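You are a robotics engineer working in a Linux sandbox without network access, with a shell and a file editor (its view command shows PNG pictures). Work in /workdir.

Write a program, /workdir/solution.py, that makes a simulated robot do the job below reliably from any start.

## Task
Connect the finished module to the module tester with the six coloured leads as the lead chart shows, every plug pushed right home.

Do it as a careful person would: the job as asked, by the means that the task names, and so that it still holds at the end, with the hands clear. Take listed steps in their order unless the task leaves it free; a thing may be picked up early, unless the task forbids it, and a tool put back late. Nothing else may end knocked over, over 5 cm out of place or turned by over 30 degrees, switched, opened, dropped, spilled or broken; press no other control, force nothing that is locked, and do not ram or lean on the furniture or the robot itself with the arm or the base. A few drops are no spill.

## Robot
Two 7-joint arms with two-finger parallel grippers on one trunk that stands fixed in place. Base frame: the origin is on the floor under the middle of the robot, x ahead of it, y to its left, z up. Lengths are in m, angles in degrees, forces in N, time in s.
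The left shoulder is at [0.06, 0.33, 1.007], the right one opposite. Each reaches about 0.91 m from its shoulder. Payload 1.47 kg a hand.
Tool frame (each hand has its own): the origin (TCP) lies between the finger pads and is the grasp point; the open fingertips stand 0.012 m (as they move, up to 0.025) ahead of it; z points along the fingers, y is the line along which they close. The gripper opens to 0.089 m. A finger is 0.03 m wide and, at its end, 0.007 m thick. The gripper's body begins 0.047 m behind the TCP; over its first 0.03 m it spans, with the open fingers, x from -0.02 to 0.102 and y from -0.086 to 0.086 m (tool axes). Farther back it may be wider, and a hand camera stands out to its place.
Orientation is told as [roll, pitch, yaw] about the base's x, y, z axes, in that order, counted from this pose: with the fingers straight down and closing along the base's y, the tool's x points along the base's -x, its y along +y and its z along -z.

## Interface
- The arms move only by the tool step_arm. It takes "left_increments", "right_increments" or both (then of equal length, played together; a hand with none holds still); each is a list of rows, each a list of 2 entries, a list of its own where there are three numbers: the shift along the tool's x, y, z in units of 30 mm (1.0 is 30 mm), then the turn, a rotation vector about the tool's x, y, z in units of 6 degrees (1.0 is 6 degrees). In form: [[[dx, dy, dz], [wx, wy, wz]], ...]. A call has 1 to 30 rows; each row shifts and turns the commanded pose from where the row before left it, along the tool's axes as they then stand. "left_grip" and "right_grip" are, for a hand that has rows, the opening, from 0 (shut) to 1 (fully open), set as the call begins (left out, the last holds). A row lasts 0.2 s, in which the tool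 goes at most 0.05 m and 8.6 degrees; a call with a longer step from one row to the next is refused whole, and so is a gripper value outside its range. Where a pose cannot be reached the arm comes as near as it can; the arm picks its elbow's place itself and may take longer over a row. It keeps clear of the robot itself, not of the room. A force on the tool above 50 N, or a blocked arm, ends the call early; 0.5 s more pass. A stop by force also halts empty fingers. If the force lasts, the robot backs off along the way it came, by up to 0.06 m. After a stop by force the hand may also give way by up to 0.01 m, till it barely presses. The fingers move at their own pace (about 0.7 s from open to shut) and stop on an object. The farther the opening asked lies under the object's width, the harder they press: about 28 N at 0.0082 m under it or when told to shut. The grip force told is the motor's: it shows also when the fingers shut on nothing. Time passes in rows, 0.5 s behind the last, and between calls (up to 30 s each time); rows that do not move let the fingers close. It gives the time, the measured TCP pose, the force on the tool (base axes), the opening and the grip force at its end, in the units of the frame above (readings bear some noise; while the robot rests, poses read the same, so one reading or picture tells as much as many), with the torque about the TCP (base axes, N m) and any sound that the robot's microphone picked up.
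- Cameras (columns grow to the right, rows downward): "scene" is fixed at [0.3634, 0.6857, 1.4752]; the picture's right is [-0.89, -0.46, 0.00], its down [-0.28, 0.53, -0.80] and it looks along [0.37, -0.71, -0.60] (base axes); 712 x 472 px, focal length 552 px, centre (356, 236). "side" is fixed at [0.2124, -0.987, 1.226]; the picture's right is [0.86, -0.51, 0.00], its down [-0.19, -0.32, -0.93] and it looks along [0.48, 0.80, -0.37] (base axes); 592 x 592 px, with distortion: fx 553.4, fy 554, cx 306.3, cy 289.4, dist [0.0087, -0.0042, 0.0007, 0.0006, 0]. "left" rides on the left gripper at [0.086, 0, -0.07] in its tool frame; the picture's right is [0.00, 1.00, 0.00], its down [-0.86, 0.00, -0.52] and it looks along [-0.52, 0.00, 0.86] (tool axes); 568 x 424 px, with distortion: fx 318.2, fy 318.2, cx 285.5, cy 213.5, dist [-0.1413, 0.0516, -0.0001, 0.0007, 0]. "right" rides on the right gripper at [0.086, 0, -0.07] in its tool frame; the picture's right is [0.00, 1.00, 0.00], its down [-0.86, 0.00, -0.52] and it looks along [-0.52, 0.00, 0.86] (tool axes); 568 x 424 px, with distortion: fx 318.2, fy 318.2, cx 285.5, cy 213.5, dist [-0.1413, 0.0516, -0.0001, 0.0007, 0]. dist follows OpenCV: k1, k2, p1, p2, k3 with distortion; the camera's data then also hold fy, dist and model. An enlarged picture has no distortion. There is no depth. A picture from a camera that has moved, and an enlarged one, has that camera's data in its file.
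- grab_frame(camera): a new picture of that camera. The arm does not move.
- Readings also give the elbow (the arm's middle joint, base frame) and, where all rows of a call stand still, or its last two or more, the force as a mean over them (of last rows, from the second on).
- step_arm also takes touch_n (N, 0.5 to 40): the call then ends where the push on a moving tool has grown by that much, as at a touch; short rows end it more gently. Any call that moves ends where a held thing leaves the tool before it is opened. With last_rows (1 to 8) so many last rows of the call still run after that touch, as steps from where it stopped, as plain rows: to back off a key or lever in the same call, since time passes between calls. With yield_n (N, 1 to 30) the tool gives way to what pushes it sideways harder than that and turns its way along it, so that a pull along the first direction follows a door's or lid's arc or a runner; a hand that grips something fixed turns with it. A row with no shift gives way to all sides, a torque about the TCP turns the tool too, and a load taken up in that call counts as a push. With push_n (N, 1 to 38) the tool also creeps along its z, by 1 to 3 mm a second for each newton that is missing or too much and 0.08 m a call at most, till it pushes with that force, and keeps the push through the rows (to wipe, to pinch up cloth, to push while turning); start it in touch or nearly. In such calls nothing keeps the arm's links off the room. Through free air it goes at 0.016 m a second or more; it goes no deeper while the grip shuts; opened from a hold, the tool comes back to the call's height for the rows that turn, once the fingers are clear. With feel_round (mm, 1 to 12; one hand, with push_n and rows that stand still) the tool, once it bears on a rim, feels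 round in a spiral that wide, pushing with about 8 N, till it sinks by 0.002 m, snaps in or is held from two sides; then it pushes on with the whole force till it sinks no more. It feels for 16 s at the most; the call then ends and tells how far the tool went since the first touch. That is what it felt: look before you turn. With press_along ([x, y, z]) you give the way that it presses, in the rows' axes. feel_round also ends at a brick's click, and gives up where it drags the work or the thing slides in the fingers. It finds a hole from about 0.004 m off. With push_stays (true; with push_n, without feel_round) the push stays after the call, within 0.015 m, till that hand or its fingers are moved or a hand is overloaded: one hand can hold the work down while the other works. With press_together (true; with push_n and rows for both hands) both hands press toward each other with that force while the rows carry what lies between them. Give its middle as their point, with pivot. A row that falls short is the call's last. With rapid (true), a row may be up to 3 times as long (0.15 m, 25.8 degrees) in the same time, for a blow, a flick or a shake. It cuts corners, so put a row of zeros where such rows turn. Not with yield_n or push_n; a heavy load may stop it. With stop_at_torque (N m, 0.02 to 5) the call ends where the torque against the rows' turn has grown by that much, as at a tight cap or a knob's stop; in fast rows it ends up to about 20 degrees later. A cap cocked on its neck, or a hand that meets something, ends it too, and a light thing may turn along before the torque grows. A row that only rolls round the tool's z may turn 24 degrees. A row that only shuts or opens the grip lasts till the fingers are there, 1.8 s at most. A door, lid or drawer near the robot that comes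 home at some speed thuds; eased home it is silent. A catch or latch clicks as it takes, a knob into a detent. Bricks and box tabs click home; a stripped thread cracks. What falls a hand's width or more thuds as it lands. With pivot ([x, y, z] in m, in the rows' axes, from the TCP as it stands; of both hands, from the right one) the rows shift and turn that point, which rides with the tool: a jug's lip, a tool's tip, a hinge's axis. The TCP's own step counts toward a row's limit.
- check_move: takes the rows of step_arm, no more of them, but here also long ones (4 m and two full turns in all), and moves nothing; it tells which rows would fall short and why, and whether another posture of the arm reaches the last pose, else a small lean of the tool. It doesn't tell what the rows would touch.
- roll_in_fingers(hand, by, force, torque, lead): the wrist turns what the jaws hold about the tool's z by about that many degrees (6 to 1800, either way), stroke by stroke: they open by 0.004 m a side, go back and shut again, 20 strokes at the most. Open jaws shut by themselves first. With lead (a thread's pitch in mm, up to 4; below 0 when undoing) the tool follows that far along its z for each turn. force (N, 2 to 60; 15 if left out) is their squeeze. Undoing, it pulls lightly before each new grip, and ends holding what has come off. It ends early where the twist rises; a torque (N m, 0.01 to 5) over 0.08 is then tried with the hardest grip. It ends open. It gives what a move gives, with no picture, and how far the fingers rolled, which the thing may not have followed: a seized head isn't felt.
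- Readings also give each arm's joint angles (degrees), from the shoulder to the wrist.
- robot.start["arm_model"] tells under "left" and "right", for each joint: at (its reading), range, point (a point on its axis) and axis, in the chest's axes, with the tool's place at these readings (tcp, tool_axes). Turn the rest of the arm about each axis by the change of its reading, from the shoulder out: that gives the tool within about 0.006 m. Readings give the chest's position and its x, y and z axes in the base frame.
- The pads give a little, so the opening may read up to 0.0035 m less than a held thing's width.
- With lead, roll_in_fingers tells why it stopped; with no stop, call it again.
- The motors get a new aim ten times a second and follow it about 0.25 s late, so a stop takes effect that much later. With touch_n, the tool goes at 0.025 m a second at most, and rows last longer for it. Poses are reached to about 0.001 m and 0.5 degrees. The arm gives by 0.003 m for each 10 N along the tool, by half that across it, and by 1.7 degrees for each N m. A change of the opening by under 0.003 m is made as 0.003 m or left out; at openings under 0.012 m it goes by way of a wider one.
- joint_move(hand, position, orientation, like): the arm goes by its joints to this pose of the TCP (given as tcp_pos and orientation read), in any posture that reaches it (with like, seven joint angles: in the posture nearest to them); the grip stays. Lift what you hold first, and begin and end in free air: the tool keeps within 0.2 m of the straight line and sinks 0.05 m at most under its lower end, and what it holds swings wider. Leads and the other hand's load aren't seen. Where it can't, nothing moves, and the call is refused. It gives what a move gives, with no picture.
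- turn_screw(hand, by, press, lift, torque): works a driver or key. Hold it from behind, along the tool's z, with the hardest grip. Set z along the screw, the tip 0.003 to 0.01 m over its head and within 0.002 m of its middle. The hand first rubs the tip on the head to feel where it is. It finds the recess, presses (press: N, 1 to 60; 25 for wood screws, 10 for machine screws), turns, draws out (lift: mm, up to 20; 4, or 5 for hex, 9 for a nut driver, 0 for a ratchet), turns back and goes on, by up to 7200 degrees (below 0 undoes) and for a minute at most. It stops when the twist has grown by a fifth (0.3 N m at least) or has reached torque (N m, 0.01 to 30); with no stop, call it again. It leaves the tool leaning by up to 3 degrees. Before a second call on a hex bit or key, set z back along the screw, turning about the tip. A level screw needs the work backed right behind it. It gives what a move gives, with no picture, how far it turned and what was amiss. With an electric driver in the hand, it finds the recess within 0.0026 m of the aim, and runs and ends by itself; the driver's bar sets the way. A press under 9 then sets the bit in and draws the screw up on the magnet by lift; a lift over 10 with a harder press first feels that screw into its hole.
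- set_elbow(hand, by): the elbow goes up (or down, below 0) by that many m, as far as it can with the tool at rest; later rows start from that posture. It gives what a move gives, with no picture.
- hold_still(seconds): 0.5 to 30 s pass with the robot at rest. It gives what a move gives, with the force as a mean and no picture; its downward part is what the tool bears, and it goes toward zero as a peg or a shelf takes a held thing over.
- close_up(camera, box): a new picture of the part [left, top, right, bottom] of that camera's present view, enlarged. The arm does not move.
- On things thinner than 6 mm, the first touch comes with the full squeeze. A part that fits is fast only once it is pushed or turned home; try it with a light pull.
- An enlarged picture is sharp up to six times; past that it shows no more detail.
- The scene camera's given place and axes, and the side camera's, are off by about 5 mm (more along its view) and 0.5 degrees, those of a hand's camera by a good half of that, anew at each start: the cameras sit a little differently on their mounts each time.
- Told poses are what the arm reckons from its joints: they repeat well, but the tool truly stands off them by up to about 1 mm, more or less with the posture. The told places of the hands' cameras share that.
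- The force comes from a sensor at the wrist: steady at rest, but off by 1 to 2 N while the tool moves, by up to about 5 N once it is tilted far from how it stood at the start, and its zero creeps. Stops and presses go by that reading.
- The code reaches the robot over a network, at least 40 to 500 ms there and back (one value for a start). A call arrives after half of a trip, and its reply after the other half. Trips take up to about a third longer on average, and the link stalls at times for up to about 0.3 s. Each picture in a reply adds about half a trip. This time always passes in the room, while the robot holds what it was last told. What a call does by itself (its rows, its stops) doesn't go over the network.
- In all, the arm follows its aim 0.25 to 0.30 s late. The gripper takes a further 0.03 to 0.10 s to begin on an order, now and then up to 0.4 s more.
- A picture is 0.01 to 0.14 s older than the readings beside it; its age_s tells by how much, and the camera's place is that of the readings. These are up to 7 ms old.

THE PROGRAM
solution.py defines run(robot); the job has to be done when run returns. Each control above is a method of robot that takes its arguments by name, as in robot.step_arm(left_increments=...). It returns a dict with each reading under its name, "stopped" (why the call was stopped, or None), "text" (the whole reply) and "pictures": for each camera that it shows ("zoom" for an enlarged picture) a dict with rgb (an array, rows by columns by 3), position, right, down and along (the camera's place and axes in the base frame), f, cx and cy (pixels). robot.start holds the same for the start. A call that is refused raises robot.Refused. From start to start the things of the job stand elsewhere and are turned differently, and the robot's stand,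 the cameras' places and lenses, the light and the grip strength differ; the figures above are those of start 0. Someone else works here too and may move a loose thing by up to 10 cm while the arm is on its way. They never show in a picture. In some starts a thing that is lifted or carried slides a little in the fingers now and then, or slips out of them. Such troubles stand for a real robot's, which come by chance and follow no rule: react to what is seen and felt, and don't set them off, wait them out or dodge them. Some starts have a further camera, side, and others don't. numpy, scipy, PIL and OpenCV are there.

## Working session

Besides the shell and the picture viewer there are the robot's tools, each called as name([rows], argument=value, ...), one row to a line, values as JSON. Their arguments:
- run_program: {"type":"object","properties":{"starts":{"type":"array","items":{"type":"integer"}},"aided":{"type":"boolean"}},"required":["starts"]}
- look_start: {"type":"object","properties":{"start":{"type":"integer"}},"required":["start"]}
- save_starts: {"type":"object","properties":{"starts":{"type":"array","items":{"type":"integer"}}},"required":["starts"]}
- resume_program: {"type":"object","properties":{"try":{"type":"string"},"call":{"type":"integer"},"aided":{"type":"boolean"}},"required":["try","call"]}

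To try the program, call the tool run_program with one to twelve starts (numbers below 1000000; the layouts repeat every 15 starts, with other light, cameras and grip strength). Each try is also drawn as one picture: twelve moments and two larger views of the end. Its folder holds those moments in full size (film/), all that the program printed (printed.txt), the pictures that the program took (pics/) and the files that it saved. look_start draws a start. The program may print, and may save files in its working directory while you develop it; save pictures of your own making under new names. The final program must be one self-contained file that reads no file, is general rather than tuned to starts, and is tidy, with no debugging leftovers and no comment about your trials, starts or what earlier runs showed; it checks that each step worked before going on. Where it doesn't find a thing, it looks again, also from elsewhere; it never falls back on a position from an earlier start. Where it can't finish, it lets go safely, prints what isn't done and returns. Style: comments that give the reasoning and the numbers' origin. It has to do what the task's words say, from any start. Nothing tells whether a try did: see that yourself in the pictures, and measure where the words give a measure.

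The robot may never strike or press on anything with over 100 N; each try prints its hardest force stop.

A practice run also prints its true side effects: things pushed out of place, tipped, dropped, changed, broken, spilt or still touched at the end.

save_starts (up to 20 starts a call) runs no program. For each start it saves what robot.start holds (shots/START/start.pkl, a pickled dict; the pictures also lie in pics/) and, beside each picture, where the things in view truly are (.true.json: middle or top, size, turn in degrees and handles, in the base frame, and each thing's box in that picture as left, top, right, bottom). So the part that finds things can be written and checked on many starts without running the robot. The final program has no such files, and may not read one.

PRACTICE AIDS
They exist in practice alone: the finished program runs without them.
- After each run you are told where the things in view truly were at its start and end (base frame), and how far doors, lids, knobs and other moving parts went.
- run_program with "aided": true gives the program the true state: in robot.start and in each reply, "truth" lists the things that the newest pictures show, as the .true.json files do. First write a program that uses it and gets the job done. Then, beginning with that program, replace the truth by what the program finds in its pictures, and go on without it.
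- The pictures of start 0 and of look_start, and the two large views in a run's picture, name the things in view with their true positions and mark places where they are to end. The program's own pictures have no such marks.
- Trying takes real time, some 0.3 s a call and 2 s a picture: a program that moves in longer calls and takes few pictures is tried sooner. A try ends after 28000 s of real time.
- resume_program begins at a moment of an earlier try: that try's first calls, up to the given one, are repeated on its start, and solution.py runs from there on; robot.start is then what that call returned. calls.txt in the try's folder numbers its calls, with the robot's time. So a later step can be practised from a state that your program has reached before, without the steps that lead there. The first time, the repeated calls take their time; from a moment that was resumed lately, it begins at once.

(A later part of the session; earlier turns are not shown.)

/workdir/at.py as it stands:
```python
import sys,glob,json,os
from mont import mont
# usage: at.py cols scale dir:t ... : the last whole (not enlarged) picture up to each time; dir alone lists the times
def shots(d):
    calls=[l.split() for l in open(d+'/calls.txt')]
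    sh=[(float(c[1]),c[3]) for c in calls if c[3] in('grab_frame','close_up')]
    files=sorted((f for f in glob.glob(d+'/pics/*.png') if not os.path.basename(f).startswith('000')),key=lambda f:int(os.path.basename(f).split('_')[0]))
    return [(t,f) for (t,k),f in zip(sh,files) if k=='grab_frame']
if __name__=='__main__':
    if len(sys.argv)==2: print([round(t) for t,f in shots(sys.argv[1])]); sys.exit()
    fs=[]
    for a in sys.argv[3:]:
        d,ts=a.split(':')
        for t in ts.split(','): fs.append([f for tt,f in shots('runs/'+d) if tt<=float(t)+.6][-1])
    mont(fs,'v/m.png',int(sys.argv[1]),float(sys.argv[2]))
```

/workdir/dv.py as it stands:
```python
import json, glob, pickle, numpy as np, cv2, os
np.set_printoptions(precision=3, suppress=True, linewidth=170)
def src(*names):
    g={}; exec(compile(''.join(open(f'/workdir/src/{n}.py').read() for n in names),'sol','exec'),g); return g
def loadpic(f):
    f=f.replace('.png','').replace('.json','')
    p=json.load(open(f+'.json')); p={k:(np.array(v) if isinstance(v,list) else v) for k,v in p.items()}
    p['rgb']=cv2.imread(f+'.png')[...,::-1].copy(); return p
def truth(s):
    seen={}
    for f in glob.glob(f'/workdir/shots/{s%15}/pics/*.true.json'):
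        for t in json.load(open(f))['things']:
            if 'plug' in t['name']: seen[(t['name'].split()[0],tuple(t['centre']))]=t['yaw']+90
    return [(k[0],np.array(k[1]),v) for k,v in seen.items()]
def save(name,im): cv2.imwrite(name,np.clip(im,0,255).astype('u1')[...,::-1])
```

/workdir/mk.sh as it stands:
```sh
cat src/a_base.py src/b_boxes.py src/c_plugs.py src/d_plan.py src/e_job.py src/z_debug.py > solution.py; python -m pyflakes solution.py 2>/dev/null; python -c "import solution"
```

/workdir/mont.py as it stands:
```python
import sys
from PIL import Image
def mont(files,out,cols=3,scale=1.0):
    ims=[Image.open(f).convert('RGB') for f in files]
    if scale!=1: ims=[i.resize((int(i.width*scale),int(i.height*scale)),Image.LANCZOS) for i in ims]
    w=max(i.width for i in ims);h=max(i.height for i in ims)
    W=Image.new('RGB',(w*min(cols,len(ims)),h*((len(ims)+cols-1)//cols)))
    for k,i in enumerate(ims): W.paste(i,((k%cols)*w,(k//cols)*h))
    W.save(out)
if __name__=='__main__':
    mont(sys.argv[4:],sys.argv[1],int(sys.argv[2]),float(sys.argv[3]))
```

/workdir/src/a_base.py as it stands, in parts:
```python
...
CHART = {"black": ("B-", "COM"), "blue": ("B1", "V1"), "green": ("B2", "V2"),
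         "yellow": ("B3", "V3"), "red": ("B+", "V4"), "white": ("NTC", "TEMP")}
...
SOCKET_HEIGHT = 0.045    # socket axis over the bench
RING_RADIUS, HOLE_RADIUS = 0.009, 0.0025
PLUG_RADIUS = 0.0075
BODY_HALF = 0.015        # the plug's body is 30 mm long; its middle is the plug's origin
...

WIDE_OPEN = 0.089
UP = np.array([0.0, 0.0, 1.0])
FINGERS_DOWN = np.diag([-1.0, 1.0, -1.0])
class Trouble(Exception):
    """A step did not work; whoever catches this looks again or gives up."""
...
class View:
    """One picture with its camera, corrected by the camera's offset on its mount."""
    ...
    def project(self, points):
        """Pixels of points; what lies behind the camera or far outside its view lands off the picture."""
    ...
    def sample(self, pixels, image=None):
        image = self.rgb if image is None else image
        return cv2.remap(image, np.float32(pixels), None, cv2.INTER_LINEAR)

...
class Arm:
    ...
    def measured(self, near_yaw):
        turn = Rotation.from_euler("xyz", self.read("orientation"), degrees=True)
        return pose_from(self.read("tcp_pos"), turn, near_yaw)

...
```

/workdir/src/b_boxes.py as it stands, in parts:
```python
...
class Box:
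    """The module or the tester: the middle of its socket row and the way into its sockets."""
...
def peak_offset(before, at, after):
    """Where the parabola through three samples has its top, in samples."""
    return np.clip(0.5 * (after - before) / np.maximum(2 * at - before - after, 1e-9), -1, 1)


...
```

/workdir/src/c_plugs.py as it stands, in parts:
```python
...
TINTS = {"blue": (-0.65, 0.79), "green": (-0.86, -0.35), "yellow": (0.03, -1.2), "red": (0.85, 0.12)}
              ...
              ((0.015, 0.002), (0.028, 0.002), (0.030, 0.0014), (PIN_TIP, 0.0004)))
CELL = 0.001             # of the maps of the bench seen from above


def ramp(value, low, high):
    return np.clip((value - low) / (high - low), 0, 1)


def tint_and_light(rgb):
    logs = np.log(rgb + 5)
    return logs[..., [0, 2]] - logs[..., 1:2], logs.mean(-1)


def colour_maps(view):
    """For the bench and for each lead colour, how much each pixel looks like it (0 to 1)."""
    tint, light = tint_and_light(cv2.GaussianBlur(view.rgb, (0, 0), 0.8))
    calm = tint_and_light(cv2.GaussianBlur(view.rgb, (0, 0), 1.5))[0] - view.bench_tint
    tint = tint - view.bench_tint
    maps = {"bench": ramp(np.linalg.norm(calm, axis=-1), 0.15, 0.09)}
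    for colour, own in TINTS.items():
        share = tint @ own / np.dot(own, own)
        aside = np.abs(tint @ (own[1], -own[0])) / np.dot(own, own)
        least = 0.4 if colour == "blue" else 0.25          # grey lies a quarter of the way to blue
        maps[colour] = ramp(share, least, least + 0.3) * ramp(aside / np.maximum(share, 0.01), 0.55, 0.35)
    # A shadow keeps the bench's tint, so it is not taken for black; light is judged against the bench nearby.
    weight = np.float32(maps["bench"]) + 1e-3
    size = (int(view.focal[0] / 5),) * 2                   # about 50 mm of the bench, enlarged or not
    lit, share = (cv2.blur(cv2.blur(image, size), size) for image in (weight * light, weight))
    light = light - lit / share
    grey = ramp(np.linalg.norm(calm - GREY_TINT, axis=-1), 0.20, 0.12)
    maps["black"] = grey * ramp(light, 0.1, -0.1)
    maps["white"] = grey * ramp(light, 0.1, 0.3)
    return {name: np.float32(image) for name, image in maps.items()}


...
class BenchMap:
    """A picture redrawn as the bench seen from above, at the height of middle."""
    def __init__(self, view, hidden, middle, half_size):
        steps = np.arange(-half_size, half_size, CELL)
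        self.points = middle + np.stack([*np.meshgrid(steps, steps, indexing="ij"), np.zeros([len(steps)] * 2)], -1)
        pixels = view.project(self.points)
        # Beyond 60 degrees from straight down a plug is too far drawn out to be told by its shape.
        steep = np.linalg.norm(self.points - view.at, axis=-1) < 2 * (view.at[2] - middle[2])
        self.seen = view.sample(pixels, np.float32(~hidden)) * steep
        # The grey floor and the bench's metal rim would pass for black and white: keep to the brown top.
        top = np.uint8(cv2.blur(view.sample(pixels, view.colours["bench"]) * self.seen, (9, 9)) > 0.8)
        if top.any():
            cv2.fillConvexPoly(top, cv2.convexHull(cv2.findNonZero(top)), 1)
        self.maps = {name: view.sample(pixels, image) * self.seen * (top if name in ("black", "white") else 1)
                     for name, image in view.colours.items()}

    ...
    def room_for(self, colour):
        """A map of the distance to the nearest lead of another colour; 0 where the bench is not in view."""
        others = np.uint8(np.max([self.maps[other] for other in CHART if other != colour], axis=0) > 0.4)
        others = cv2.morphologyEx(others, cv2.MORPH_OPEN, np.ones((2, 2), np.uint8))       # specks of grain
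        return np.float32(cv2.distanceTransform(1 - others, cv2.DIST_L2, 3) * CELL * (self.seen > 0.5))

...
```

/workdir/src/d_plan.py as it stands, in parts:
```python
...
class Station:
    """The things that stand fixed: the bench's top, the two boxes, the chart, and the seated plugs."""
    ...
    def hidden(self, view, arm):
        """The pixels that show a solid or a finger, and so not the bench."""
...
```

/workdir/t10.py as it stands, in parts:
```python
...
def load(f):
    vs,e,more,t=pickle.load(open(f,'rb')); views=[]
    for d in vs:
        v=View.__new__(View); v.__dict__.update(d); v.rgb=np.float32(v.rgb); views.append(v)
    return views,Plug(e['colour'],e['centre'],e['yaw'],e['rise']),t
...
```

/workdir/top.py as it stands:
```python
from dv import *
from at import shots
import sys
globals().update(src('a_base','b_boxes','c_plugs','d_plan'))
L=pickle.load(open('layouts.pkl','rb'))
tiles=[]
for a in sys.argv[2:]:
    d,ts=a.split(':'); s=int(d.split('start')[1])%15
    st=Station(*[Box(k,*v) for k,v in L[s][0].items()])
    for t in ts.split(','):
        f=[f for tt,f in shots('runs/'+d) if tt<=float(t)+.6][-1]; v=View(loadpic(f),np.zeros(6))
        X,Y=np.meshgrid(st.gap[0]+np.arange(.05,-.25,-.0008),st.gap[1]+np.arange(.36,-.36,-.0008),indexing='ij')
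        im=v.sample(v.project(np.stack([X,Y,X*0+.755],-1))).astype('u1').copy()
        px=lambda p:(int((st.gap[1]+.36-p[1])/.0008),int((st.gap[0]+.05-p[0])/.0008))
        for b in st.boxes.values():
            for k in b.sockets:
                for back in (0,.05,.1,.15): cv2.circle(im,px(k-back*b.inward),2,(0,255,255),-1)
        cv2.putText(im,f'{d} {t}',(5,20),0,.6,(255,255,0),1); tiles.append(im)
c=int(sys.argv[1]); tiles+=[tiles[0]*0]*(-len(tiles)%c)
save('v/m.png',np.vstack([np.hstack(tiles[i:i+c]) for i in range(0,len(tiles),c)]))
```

View /workdir/v/m1.png

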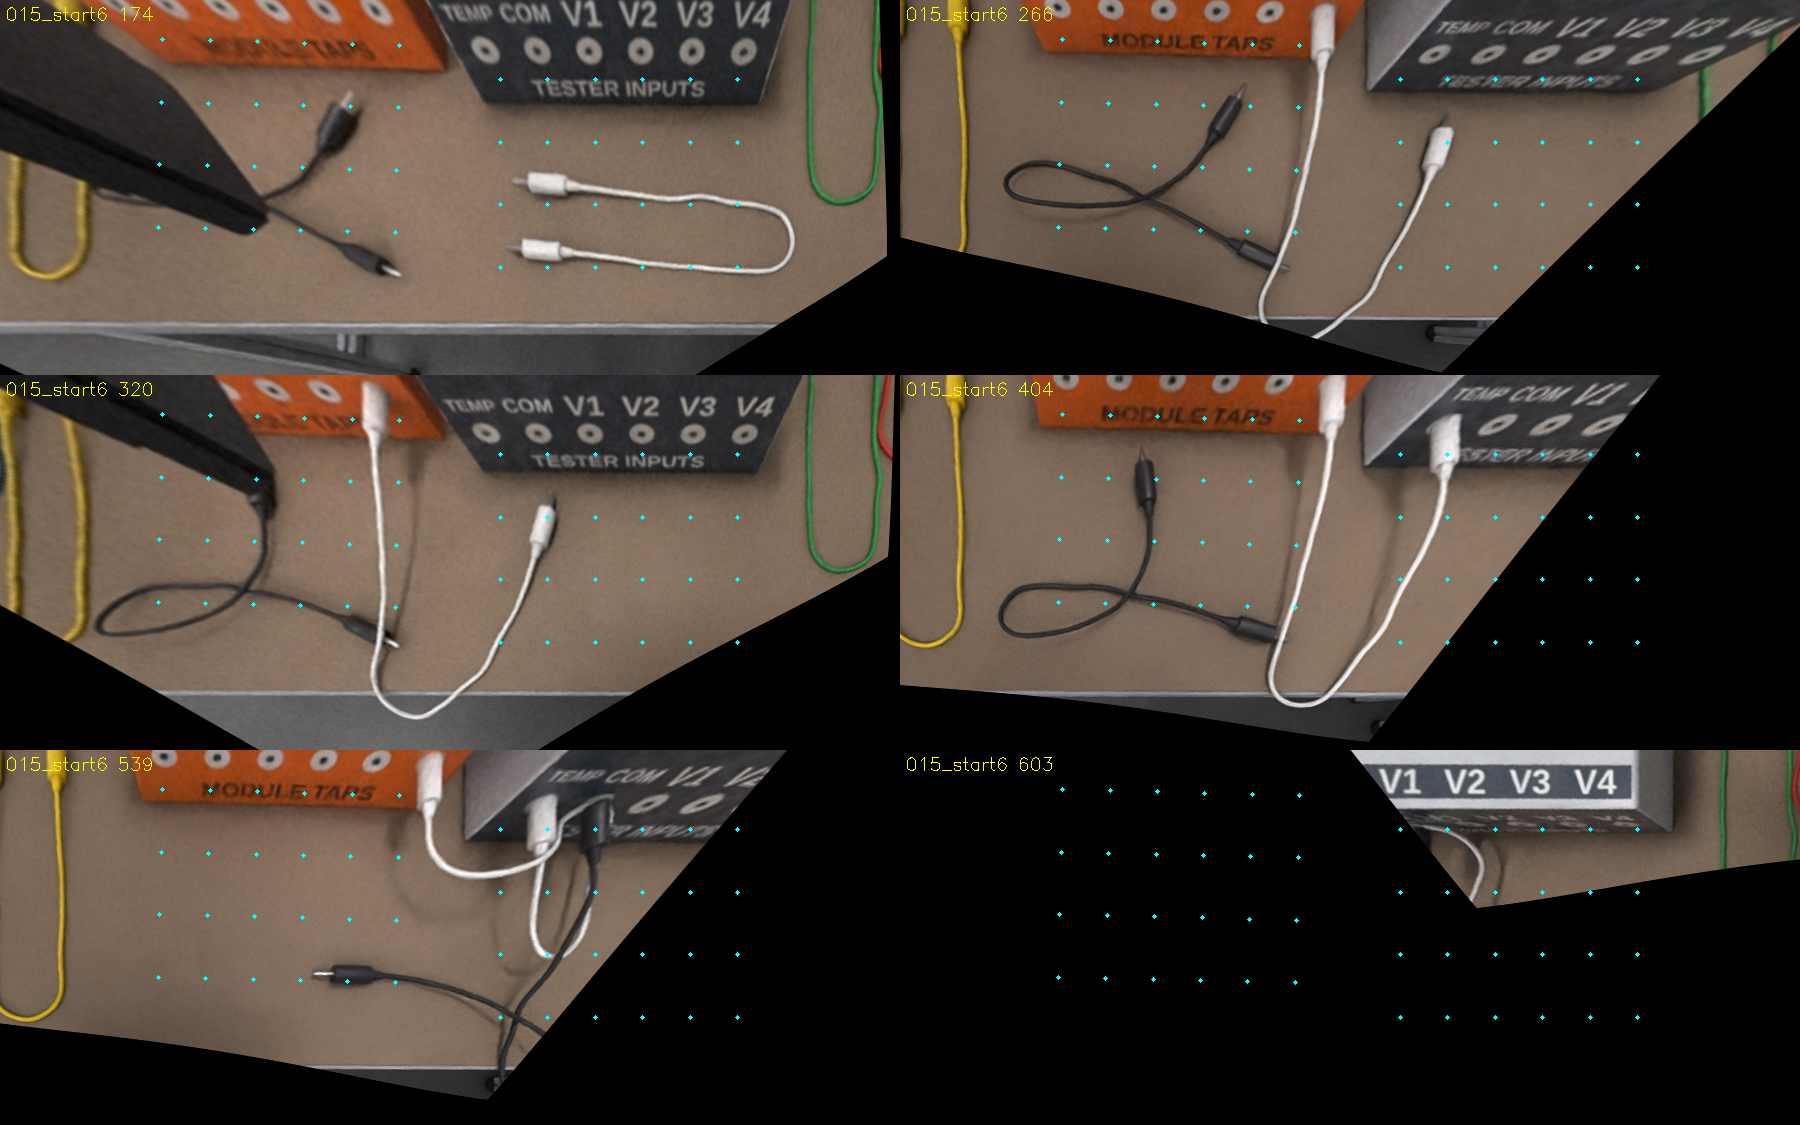

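View /workdir/v/m.png

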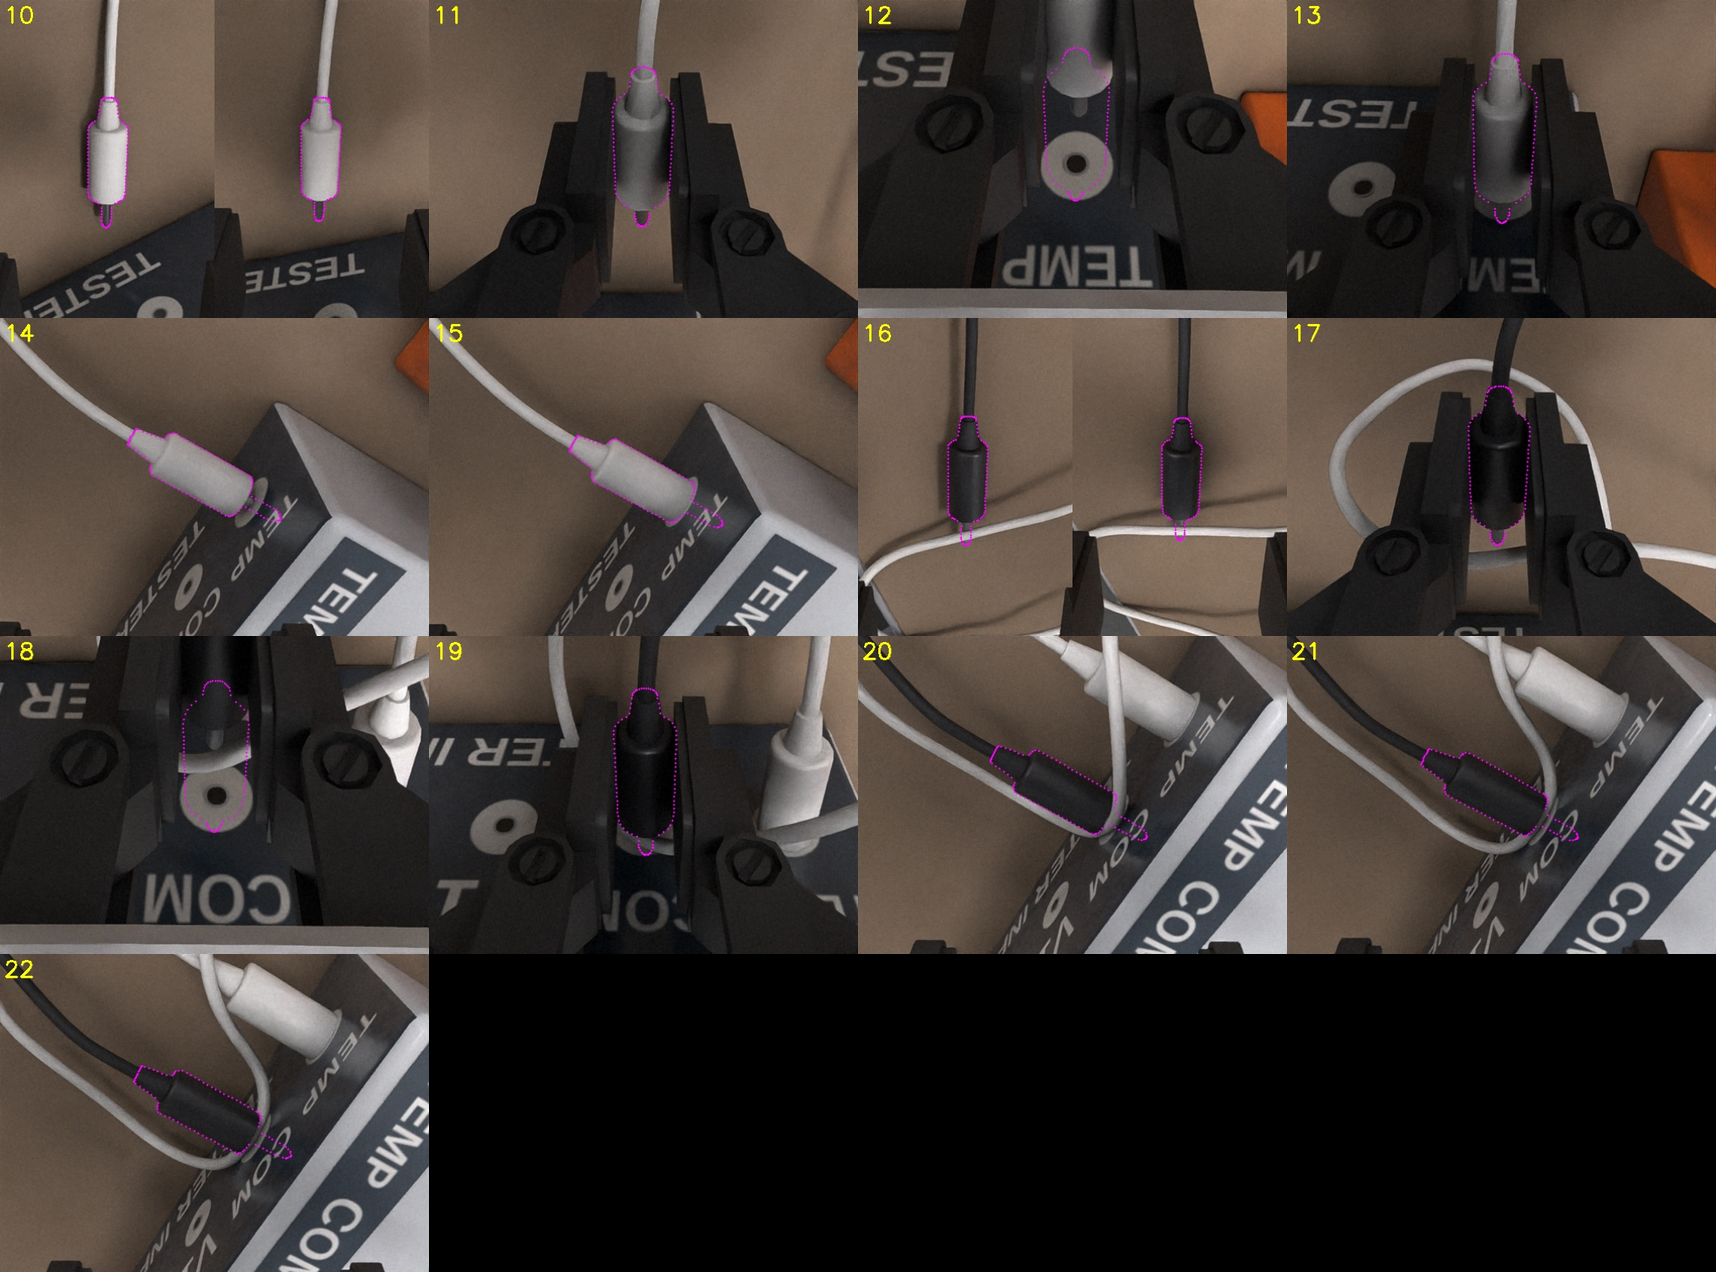

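```bash
cd /workdir && awk '/^@529s/,/^@1084s/' runs/015_start4/log.txt | grep -v "^  seen\|press\|\[d" | cut -c1-170; python mont.py v/m.png 4 0.75 runs/015_start4/d02[6-9]_*.jpg runs/015_start4/d03[0-7]_*.jpg; cp v/m.png v/m1.png; python top.py 2 015_start4:606,930,983,1084
```

```text
@529s green [ 0.141 -0.319] 6 -> (array([-0.091,  0.084]), 24, 49) right body back -40 -12
  hover 2 q 0.94 moved [-0.847 -0.212  0.308] 1 rise -1.5 z 7.7 TRUE [1.6 0.2 0. ] -1 tilt 90 vs -2
  took: short -0.1 0.0148
  laid 0.6 True
@606s green [-0.038 -0.251] -60 -> (array([-0.097, -0.196]), -24, 80) right cone back -10 -23
  hover 2 q 0.91 moved [-0.393 -0.959 -0.361] 0 rise -0.0 z 7.0 TRUE [0.1 1.2 0.7] 0 tilt 90 vs 0
  missed: short 1.3 0.0023
  TROUBLE the green plug was not gripped cleanly
@643s green [-0.039 -0.251] -60 -> (array([-0.097, -0.196]), -24, 79) right cone fwd 10 20
  hover 2 q 0.9 moved [0.263 1.004 0.813] 0 rise 0.5 z 7.8 TRUE [-0.2  0.2 -0.2] 0 tilt 90 vs 1
  missed: short 0.4 0.0029
  TROUBLE the green plug was not gripped cleanly
@669s green [-0.038 -0.251] -60 -> (array([-0.097, -0.196]), -24, 78) right pin fwd 10 29
  hover 2 q 0.86 moved [-0.335 -0.54   0.781] 0 rise -0.8 z 8.6 TRUE [ 0.2  0.8 -0.9] 0 tilt 90 vs -1
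  missed: short -0.2 0.0
  TROUBLE the green plug was not gripped cleanly
@696s green [-0.038 -0.251] -61 -> (array([-0.097, -0.196]), -24, 79) right cone back -10 -20
  hover 2 q 0.9 moved [ 0.205 -1.125 -1.689] 13 rise -1.0 z 6.9 TRUE [0.3 1.2 0.8] -1 tilt 90 vs -1
  missed: short 0.1 0.0
  TROUBLE the green plug was not gripped cleanly
@733s green [-0.039 -0.251] -48 -> (array([-0.097, -0.196]), -24, 79) right cone fwd 10 12
  hover 2 q 0.9 moved [0.877 1.296 0.836] -4 rise 0.4 z 7.7 TRUE [-0.5  0.1 -0.1] 0 tilt 90 vs 0
  missed: short 0.8 0.0029
  TROUBLE the green plug was not gripped cleanly
@758s green [-0.038 -0.251] -52 -> (array([-0.089, -0.007]), -13, 0) right pin fwd -10 20
  hover 2 q 0.89 moved [-0.999 -0.021  0.455] -1 rise -0.4 z 8.1 TRUE [0.5 0.1 0.5] 0 tilt 90 vs 0
  missed: short 0.4 0.0
  TROUBLE the green plug was not gripped cleanly
  TROUBLE no plug of the green lead can be taken
@812s green [-0.038 -0.25 ] -52 -> (array([-0.097, -0.196]), -24, 78) right cone fwd 10 12
  hover 2 q 0.92 moved [-0.85  -0.374  0.827] 1 rise -0.3 z 8.2 TRUE [ 1.   0.  -0.6] 0 tilt 90 vs 0
  missed: short -0.4 0.0
  TROUBLE the green plug was not gripped cleanly
@837s green [-0.039 -0.25 ] -51 -> (array([-0.097, -0.196]), -24, 80) right cone back -10 -20
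  hover 2 q 0.9 moved [ 0.322 -4.582 -0.7  ] -2 rise -0.8 z 7.5 TRUE [0.3 1.2 1.1] -1 tilt 90 vs -1
  missed: short -0.2 0.0
  TROUBLE the green plug was not gripped cleanly
@873s green [-0.042 -0.253] -53 -> (array([-0.097, -0.203]), -24, 75) right pin back -10 -29
  hover 2 q 0.91 moved [ 1.45   1.502 -0.228] 0 rise -0.3 z 7.3 TRUE [0.6 2.  1.4] 0 tilt 90 vs 0
  took: short 0.5 0.0036
  TROUBLE the green plug did not get there (stopped in row 3 (right hand): the held thing left the tool; the commanded pose is now the measured one)
@930s green [-0.052 -0.254] -53 -> (array([-0.097, -0.203]), -24, 71) right body back -20 -23
  hover 2 q 0.92 moved [-0.596 -1.614 -0.49 ] -1 rise 0.0 z 6.9 TRUE [0.4 1.  1.7] 1 tilt 90 vs 0
  took: short 1.0 0.0148
  laid -0.5 True
@983s green [-0.115  0.097] 66 -> module left rear fwd 4 0
  hover 2 q 0.93 moved [ 0.897 -0.388  0.388] -2 rise -1.8 z 7.8 TRUE [ 0.2 -0.   0.9] 0 tilt 87 vs -2
  took: short -0.1 0.0148
  in hand [ 0.267 -0.531 -0.488] rise 1.9 yaw 0.3 q 0.92 0.0148 TRUE [-0.2  0.3  2.4] 5 tilt 73 vs -16
  socket [[0.734 0.071 0.   ]]
  seat green gap 3.74 q 0.89 fill 1.0 TRUE [0.5 0.1 0.8] 0 tilt 90 vs -1
  took: short -1.7 0.0148
  seat green gap -1.03 q 0.85 fill 1.0 TRUE [0.7 0.8 0.2] 0 tilt 90 vs 1
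@1084s green [-0.141 -0.152] -57 -> tester right rear fwd 4 0
```

View /workdir/v/m1.png

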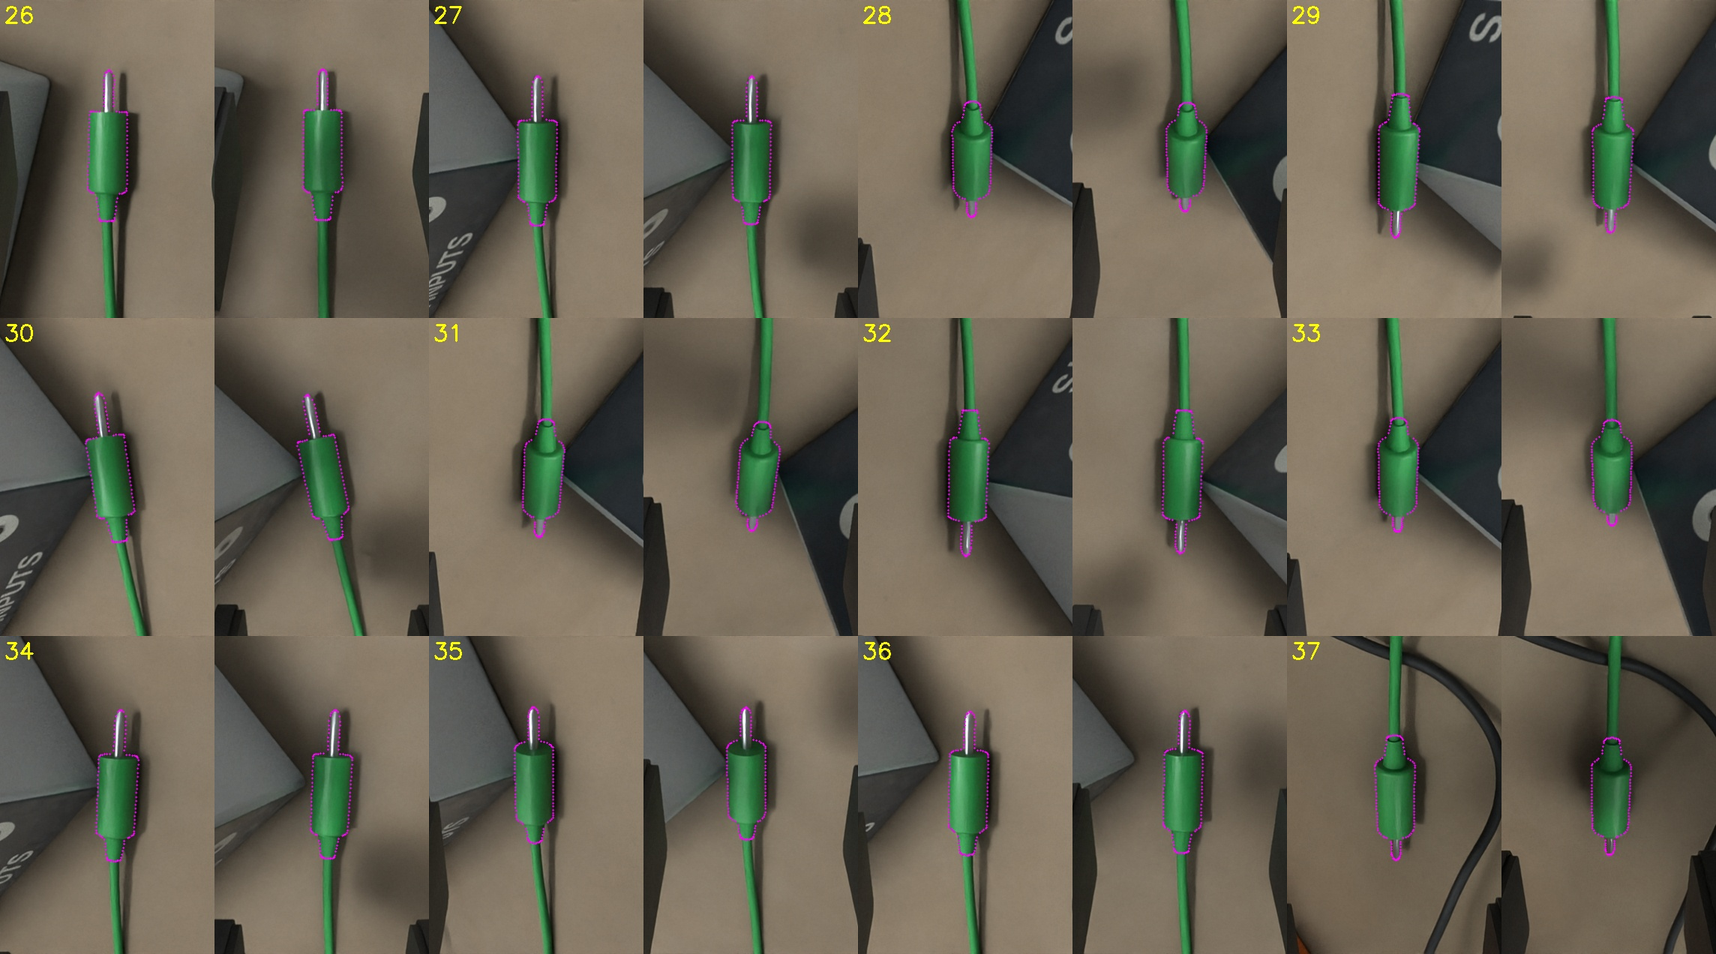

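```bash
cd /workdir && nproc && python at.py 3 1.0 015_start6:18,27,37,47,1966,1987 && cat dv.py | head -30
```

```text
2
import json, glob, pickle, numpy as np, cv2, os
np.set_printoptions(precision=3, suppress=True, linewidth=170)
def src(*names):
    g={}; exec(compile(''.join(open(f'/workdir/src/{n}.py').read() for n in names),'sol','exec'),g); return g
def loadpic(f):
    f=f.replace('.png','').replace('.json','')
    p=json.load(open(f+'.json')); p={k:(np.array(v) if isinstance(v,list) else v) for k,v in p.items()}
    p['rgb']=cv2.imread(f+'.png')[...,::-1].copy(); return p
def truth(s):
    seen={}
    for f in glob.glob(f'/workdir/shots/{s%15}/pics/*.true.json'):
        for t in json.load(open(f))['things']:
            if 'plug' in t['name']: seen[(t['name'].split()[0],tuple(t['centre']))]=t['yaw']+90
    return [(k[0],np.array(k[1]),v) for k,v in seen.items()]
def save(name,im): cv2.imwrite(name,np.clip(im,0,255).astype('u1')[...,::-1])
```

View /workdir/v/m.png

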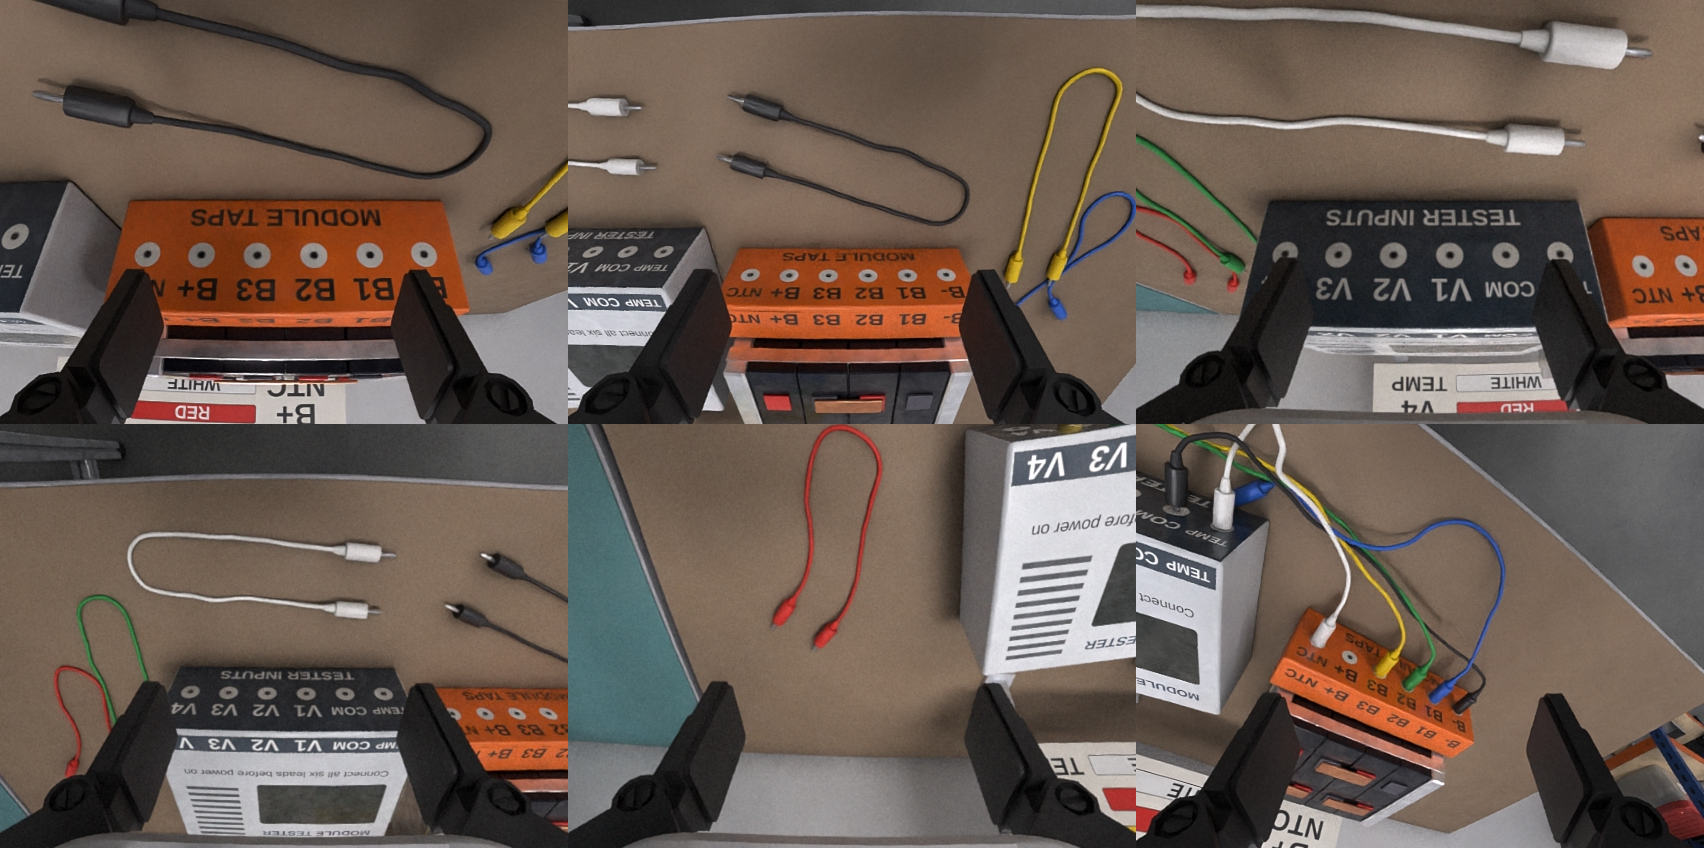

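```bash
cd /workdir && cp -r src old/src015 && python - <<'EOF'
import re
def sub(path, old, new, count=1):
    t = open(path).read()
    assert t.count(old) >= 1, (path, old[:60])
    assert count != 1 or t.count(old) == 1, (path, 'many', old[:60])
    open(path, 'w').write(t.replace(old, new))

# ---- boxes: tracking by the label strip on the top
sub('src/a_base.py', '''RING_RADIUS, HOLE_RADIUS = 0.009, 0.0025
''', '''LID = {"module": 0.04, "tester": 0.047}      # the top's front edge over the socket axis
RING_RADIUS, HOLE_RADIUS = 0.009, 0.0025
''')
sub('src/a_base.py', '''WIDE_OPEN = 0.089
''', '''CELL = 0.001             # of the maps that show things from above
WIDE_OPEN = 0.089
''')
sub('src/c_plugs.py', '''CELL = 0.001             # of the maps of the bench seen from above
''', '')
open('src/b_boxes.py', 'a').write('''

def lid_map(view, box, margin=0.0):
    """The strip of labels along the front of the box's top, and so much about it, as seen from above."""
    inward, across = np.meshgrid(np.arange(0.003 - margin, 0.0345 + margin, CELL),
                                 np.arange(-0.114 - margin, 0.1145 + margin, CELL), indexing="ij")
    plane = box.middle + inward[..., None] * box.inward + across[..., None] * box.left + LID[box.kind] * UP
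    return cv2.GaussianBlur(view.sample(view.project(plane)).mean(-1), (0, 0), 0.8)


def follow_box(view, box, labels):
    """The box as it stands now, found by the map of its labels that was made when it was measured."""
    for turns, margin in ((np.arange(-30, 31, 1.5), 0.1), (np.arange(-1.5, 1.51, 0.1), 0.005)):
        found = []
        for turned in (Box(box.kind, box.middle, box.yaw + turn) for turn in turns):
            match = cv2.matchTemplate(lid_map(view, turned, margin), labels, cv2.TM_CCOEFF_NORMED)
            _, score, _, (column, row) = cv2.minMaxLoc(match[1:-1, 1:-1])
            inward = CELL * (row + 1 + peak_offset(*match[row:row + 3, column + 1])) - margin
            across = CELL * (column + 1 + peak_offset(*match[row + 1, column:column + 3])) - margin
            found.append((score, Box(box.kind, box.middle + inward * turned.inward + across * turned.left, turned.yaw)))
        score, box = max(found, key=lambda each: each[0])
    if score < 0.6:
        raise Trouble(f"the {box.kind} was not found again")
    return box
''')

# ---- plugs: thin black cords
sub('src/c_plugs.py', '''    maps["white"] = grey * ramp(light, 0.1, 0.3)
''', '''    maps["white"] = grey * ramp(light, 0.1, 0.3)
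    maps["dark"] = ramp(light, -0.35, -0.55)               # a black cord is too thin to show its tint from afar
''')
sub('src/c_plugs.py', '''(top if name in ("black", "white") else 1)''', '''(1 if name in TINTS or name == "bench" else top)''')
sub('src/c_plugs.py', '''        others = np.uint8(np.max([self.maps[other] for other in CHART if other != colour], axis=0) > 0.4)
''', '''        dark = self.maps["dark"] * (colour != "black") * (cv2.dilate(self.maps[colour], np.ones((5, 5))) < 0.4)
        others = np.uint8(np.max([dark, *(self.maps[other] for other in CHART if other != colour)], axis=0) > 0.4)
''')
EOF
cat > t13.py <<'EOF'
from dv import *
from at import shots
import time
globals().update(src('a_base','b_boxes','c_plugs','d_plan'))
L=pickle.load(open('layouts.pkl','rb'))
st=Station(*[Box(k,*v) for k,v in L[6][0].items()])
sh=dict((round(t),f) for t,f in shots('runs/015_start6'))
ims=[]
for kind,t0,ts in (('tester',47,(320,1610,1656,1720,1966)),('module',27,(1610,1987))):
    box=st.boxes[kind]; v=View(loadpic(sh[t0]),np.zeros(6)); ref=lid_map(v,box); ims.append(ref)
    for d in ((0.01,0.02,7),(-0.04,0.03,-20),(0.0004,0,0.3)):
        t=time.time(); b=follow_box(v,Box(kind,box.middle+[d[0],d[1],0],box.yaw+d[2]),ref); print(kind,(b.middle-box.middle)*1000,b.yaw-box.yaw,round(time.time()-t,2))
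save('v/m1.png',cv2.resize(np.dstack([np.vstack(ims)]*3),None,fx=3,fy=3))
class A:
    def read(s,w): return 0.089
tiles=[]
for run,t,c in (('015_start6',1610,'blue'),('015_start6',908,'yellow'),('015_start4',1411,'blue'),('015_start13',1517,'red')):
    s=int(run.split('start')[1]); st=Station(*[Box(k,*v) for k,v in L[s][0].items()])
    f=[f for tt,f in shots('runs/'+run) if tt<=t+.6][-1]
    v=View(loadpic(f),np.zeros(6))
    b=st.boxes['module']; back,across=np.meshgrid(np.arange(0.02,0.12,0.004),np.arange(-0.2,0.0,0.004))
    patch=b.middle-back[...,None]*b.inward+across[...,None]*b.left-SOCKET_HEIGHT*UP
    v.bench_tint=np.median(tint_and_light(v.sample(v.project(patch)))[0],axis=(0,1))
    a=A(); a.aim=np.array([0,0,5,0,0,0.])
    m=BenchMap(v,st.hidden(v,a),np.array([st.lane,st.gap[1]+0.04,st.top+0.025]),0.2)
    im=v.sample(v.project(m.points)); r=m.room_for(c)
    tiles.append(np.vstack([im[::-1,::-1],np.dstack([np.clip(r/0.03,0,1)*255]*3)[::-1,::-1]]))
save('v/m.png',np.hstack(tiles))
EOF
python t13.py
```

```text
tester [0.109 0.047 0.   ] -0.09999999999999823 1.55
tester [0.109 0.047 0.   ] -0.1 1.42
tester [ 0.129 -0.005  0.   ] 1.078998002057574e-15 1.12
module [0.012 0.052 0.   ] -0.09999999999999831 0.95
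module [0.011 0.052 0.   ] -0.09999999999999742 1.49
module [-0.009 -0.001  0.   ] 1.1102230246251565e-15 1.45
```

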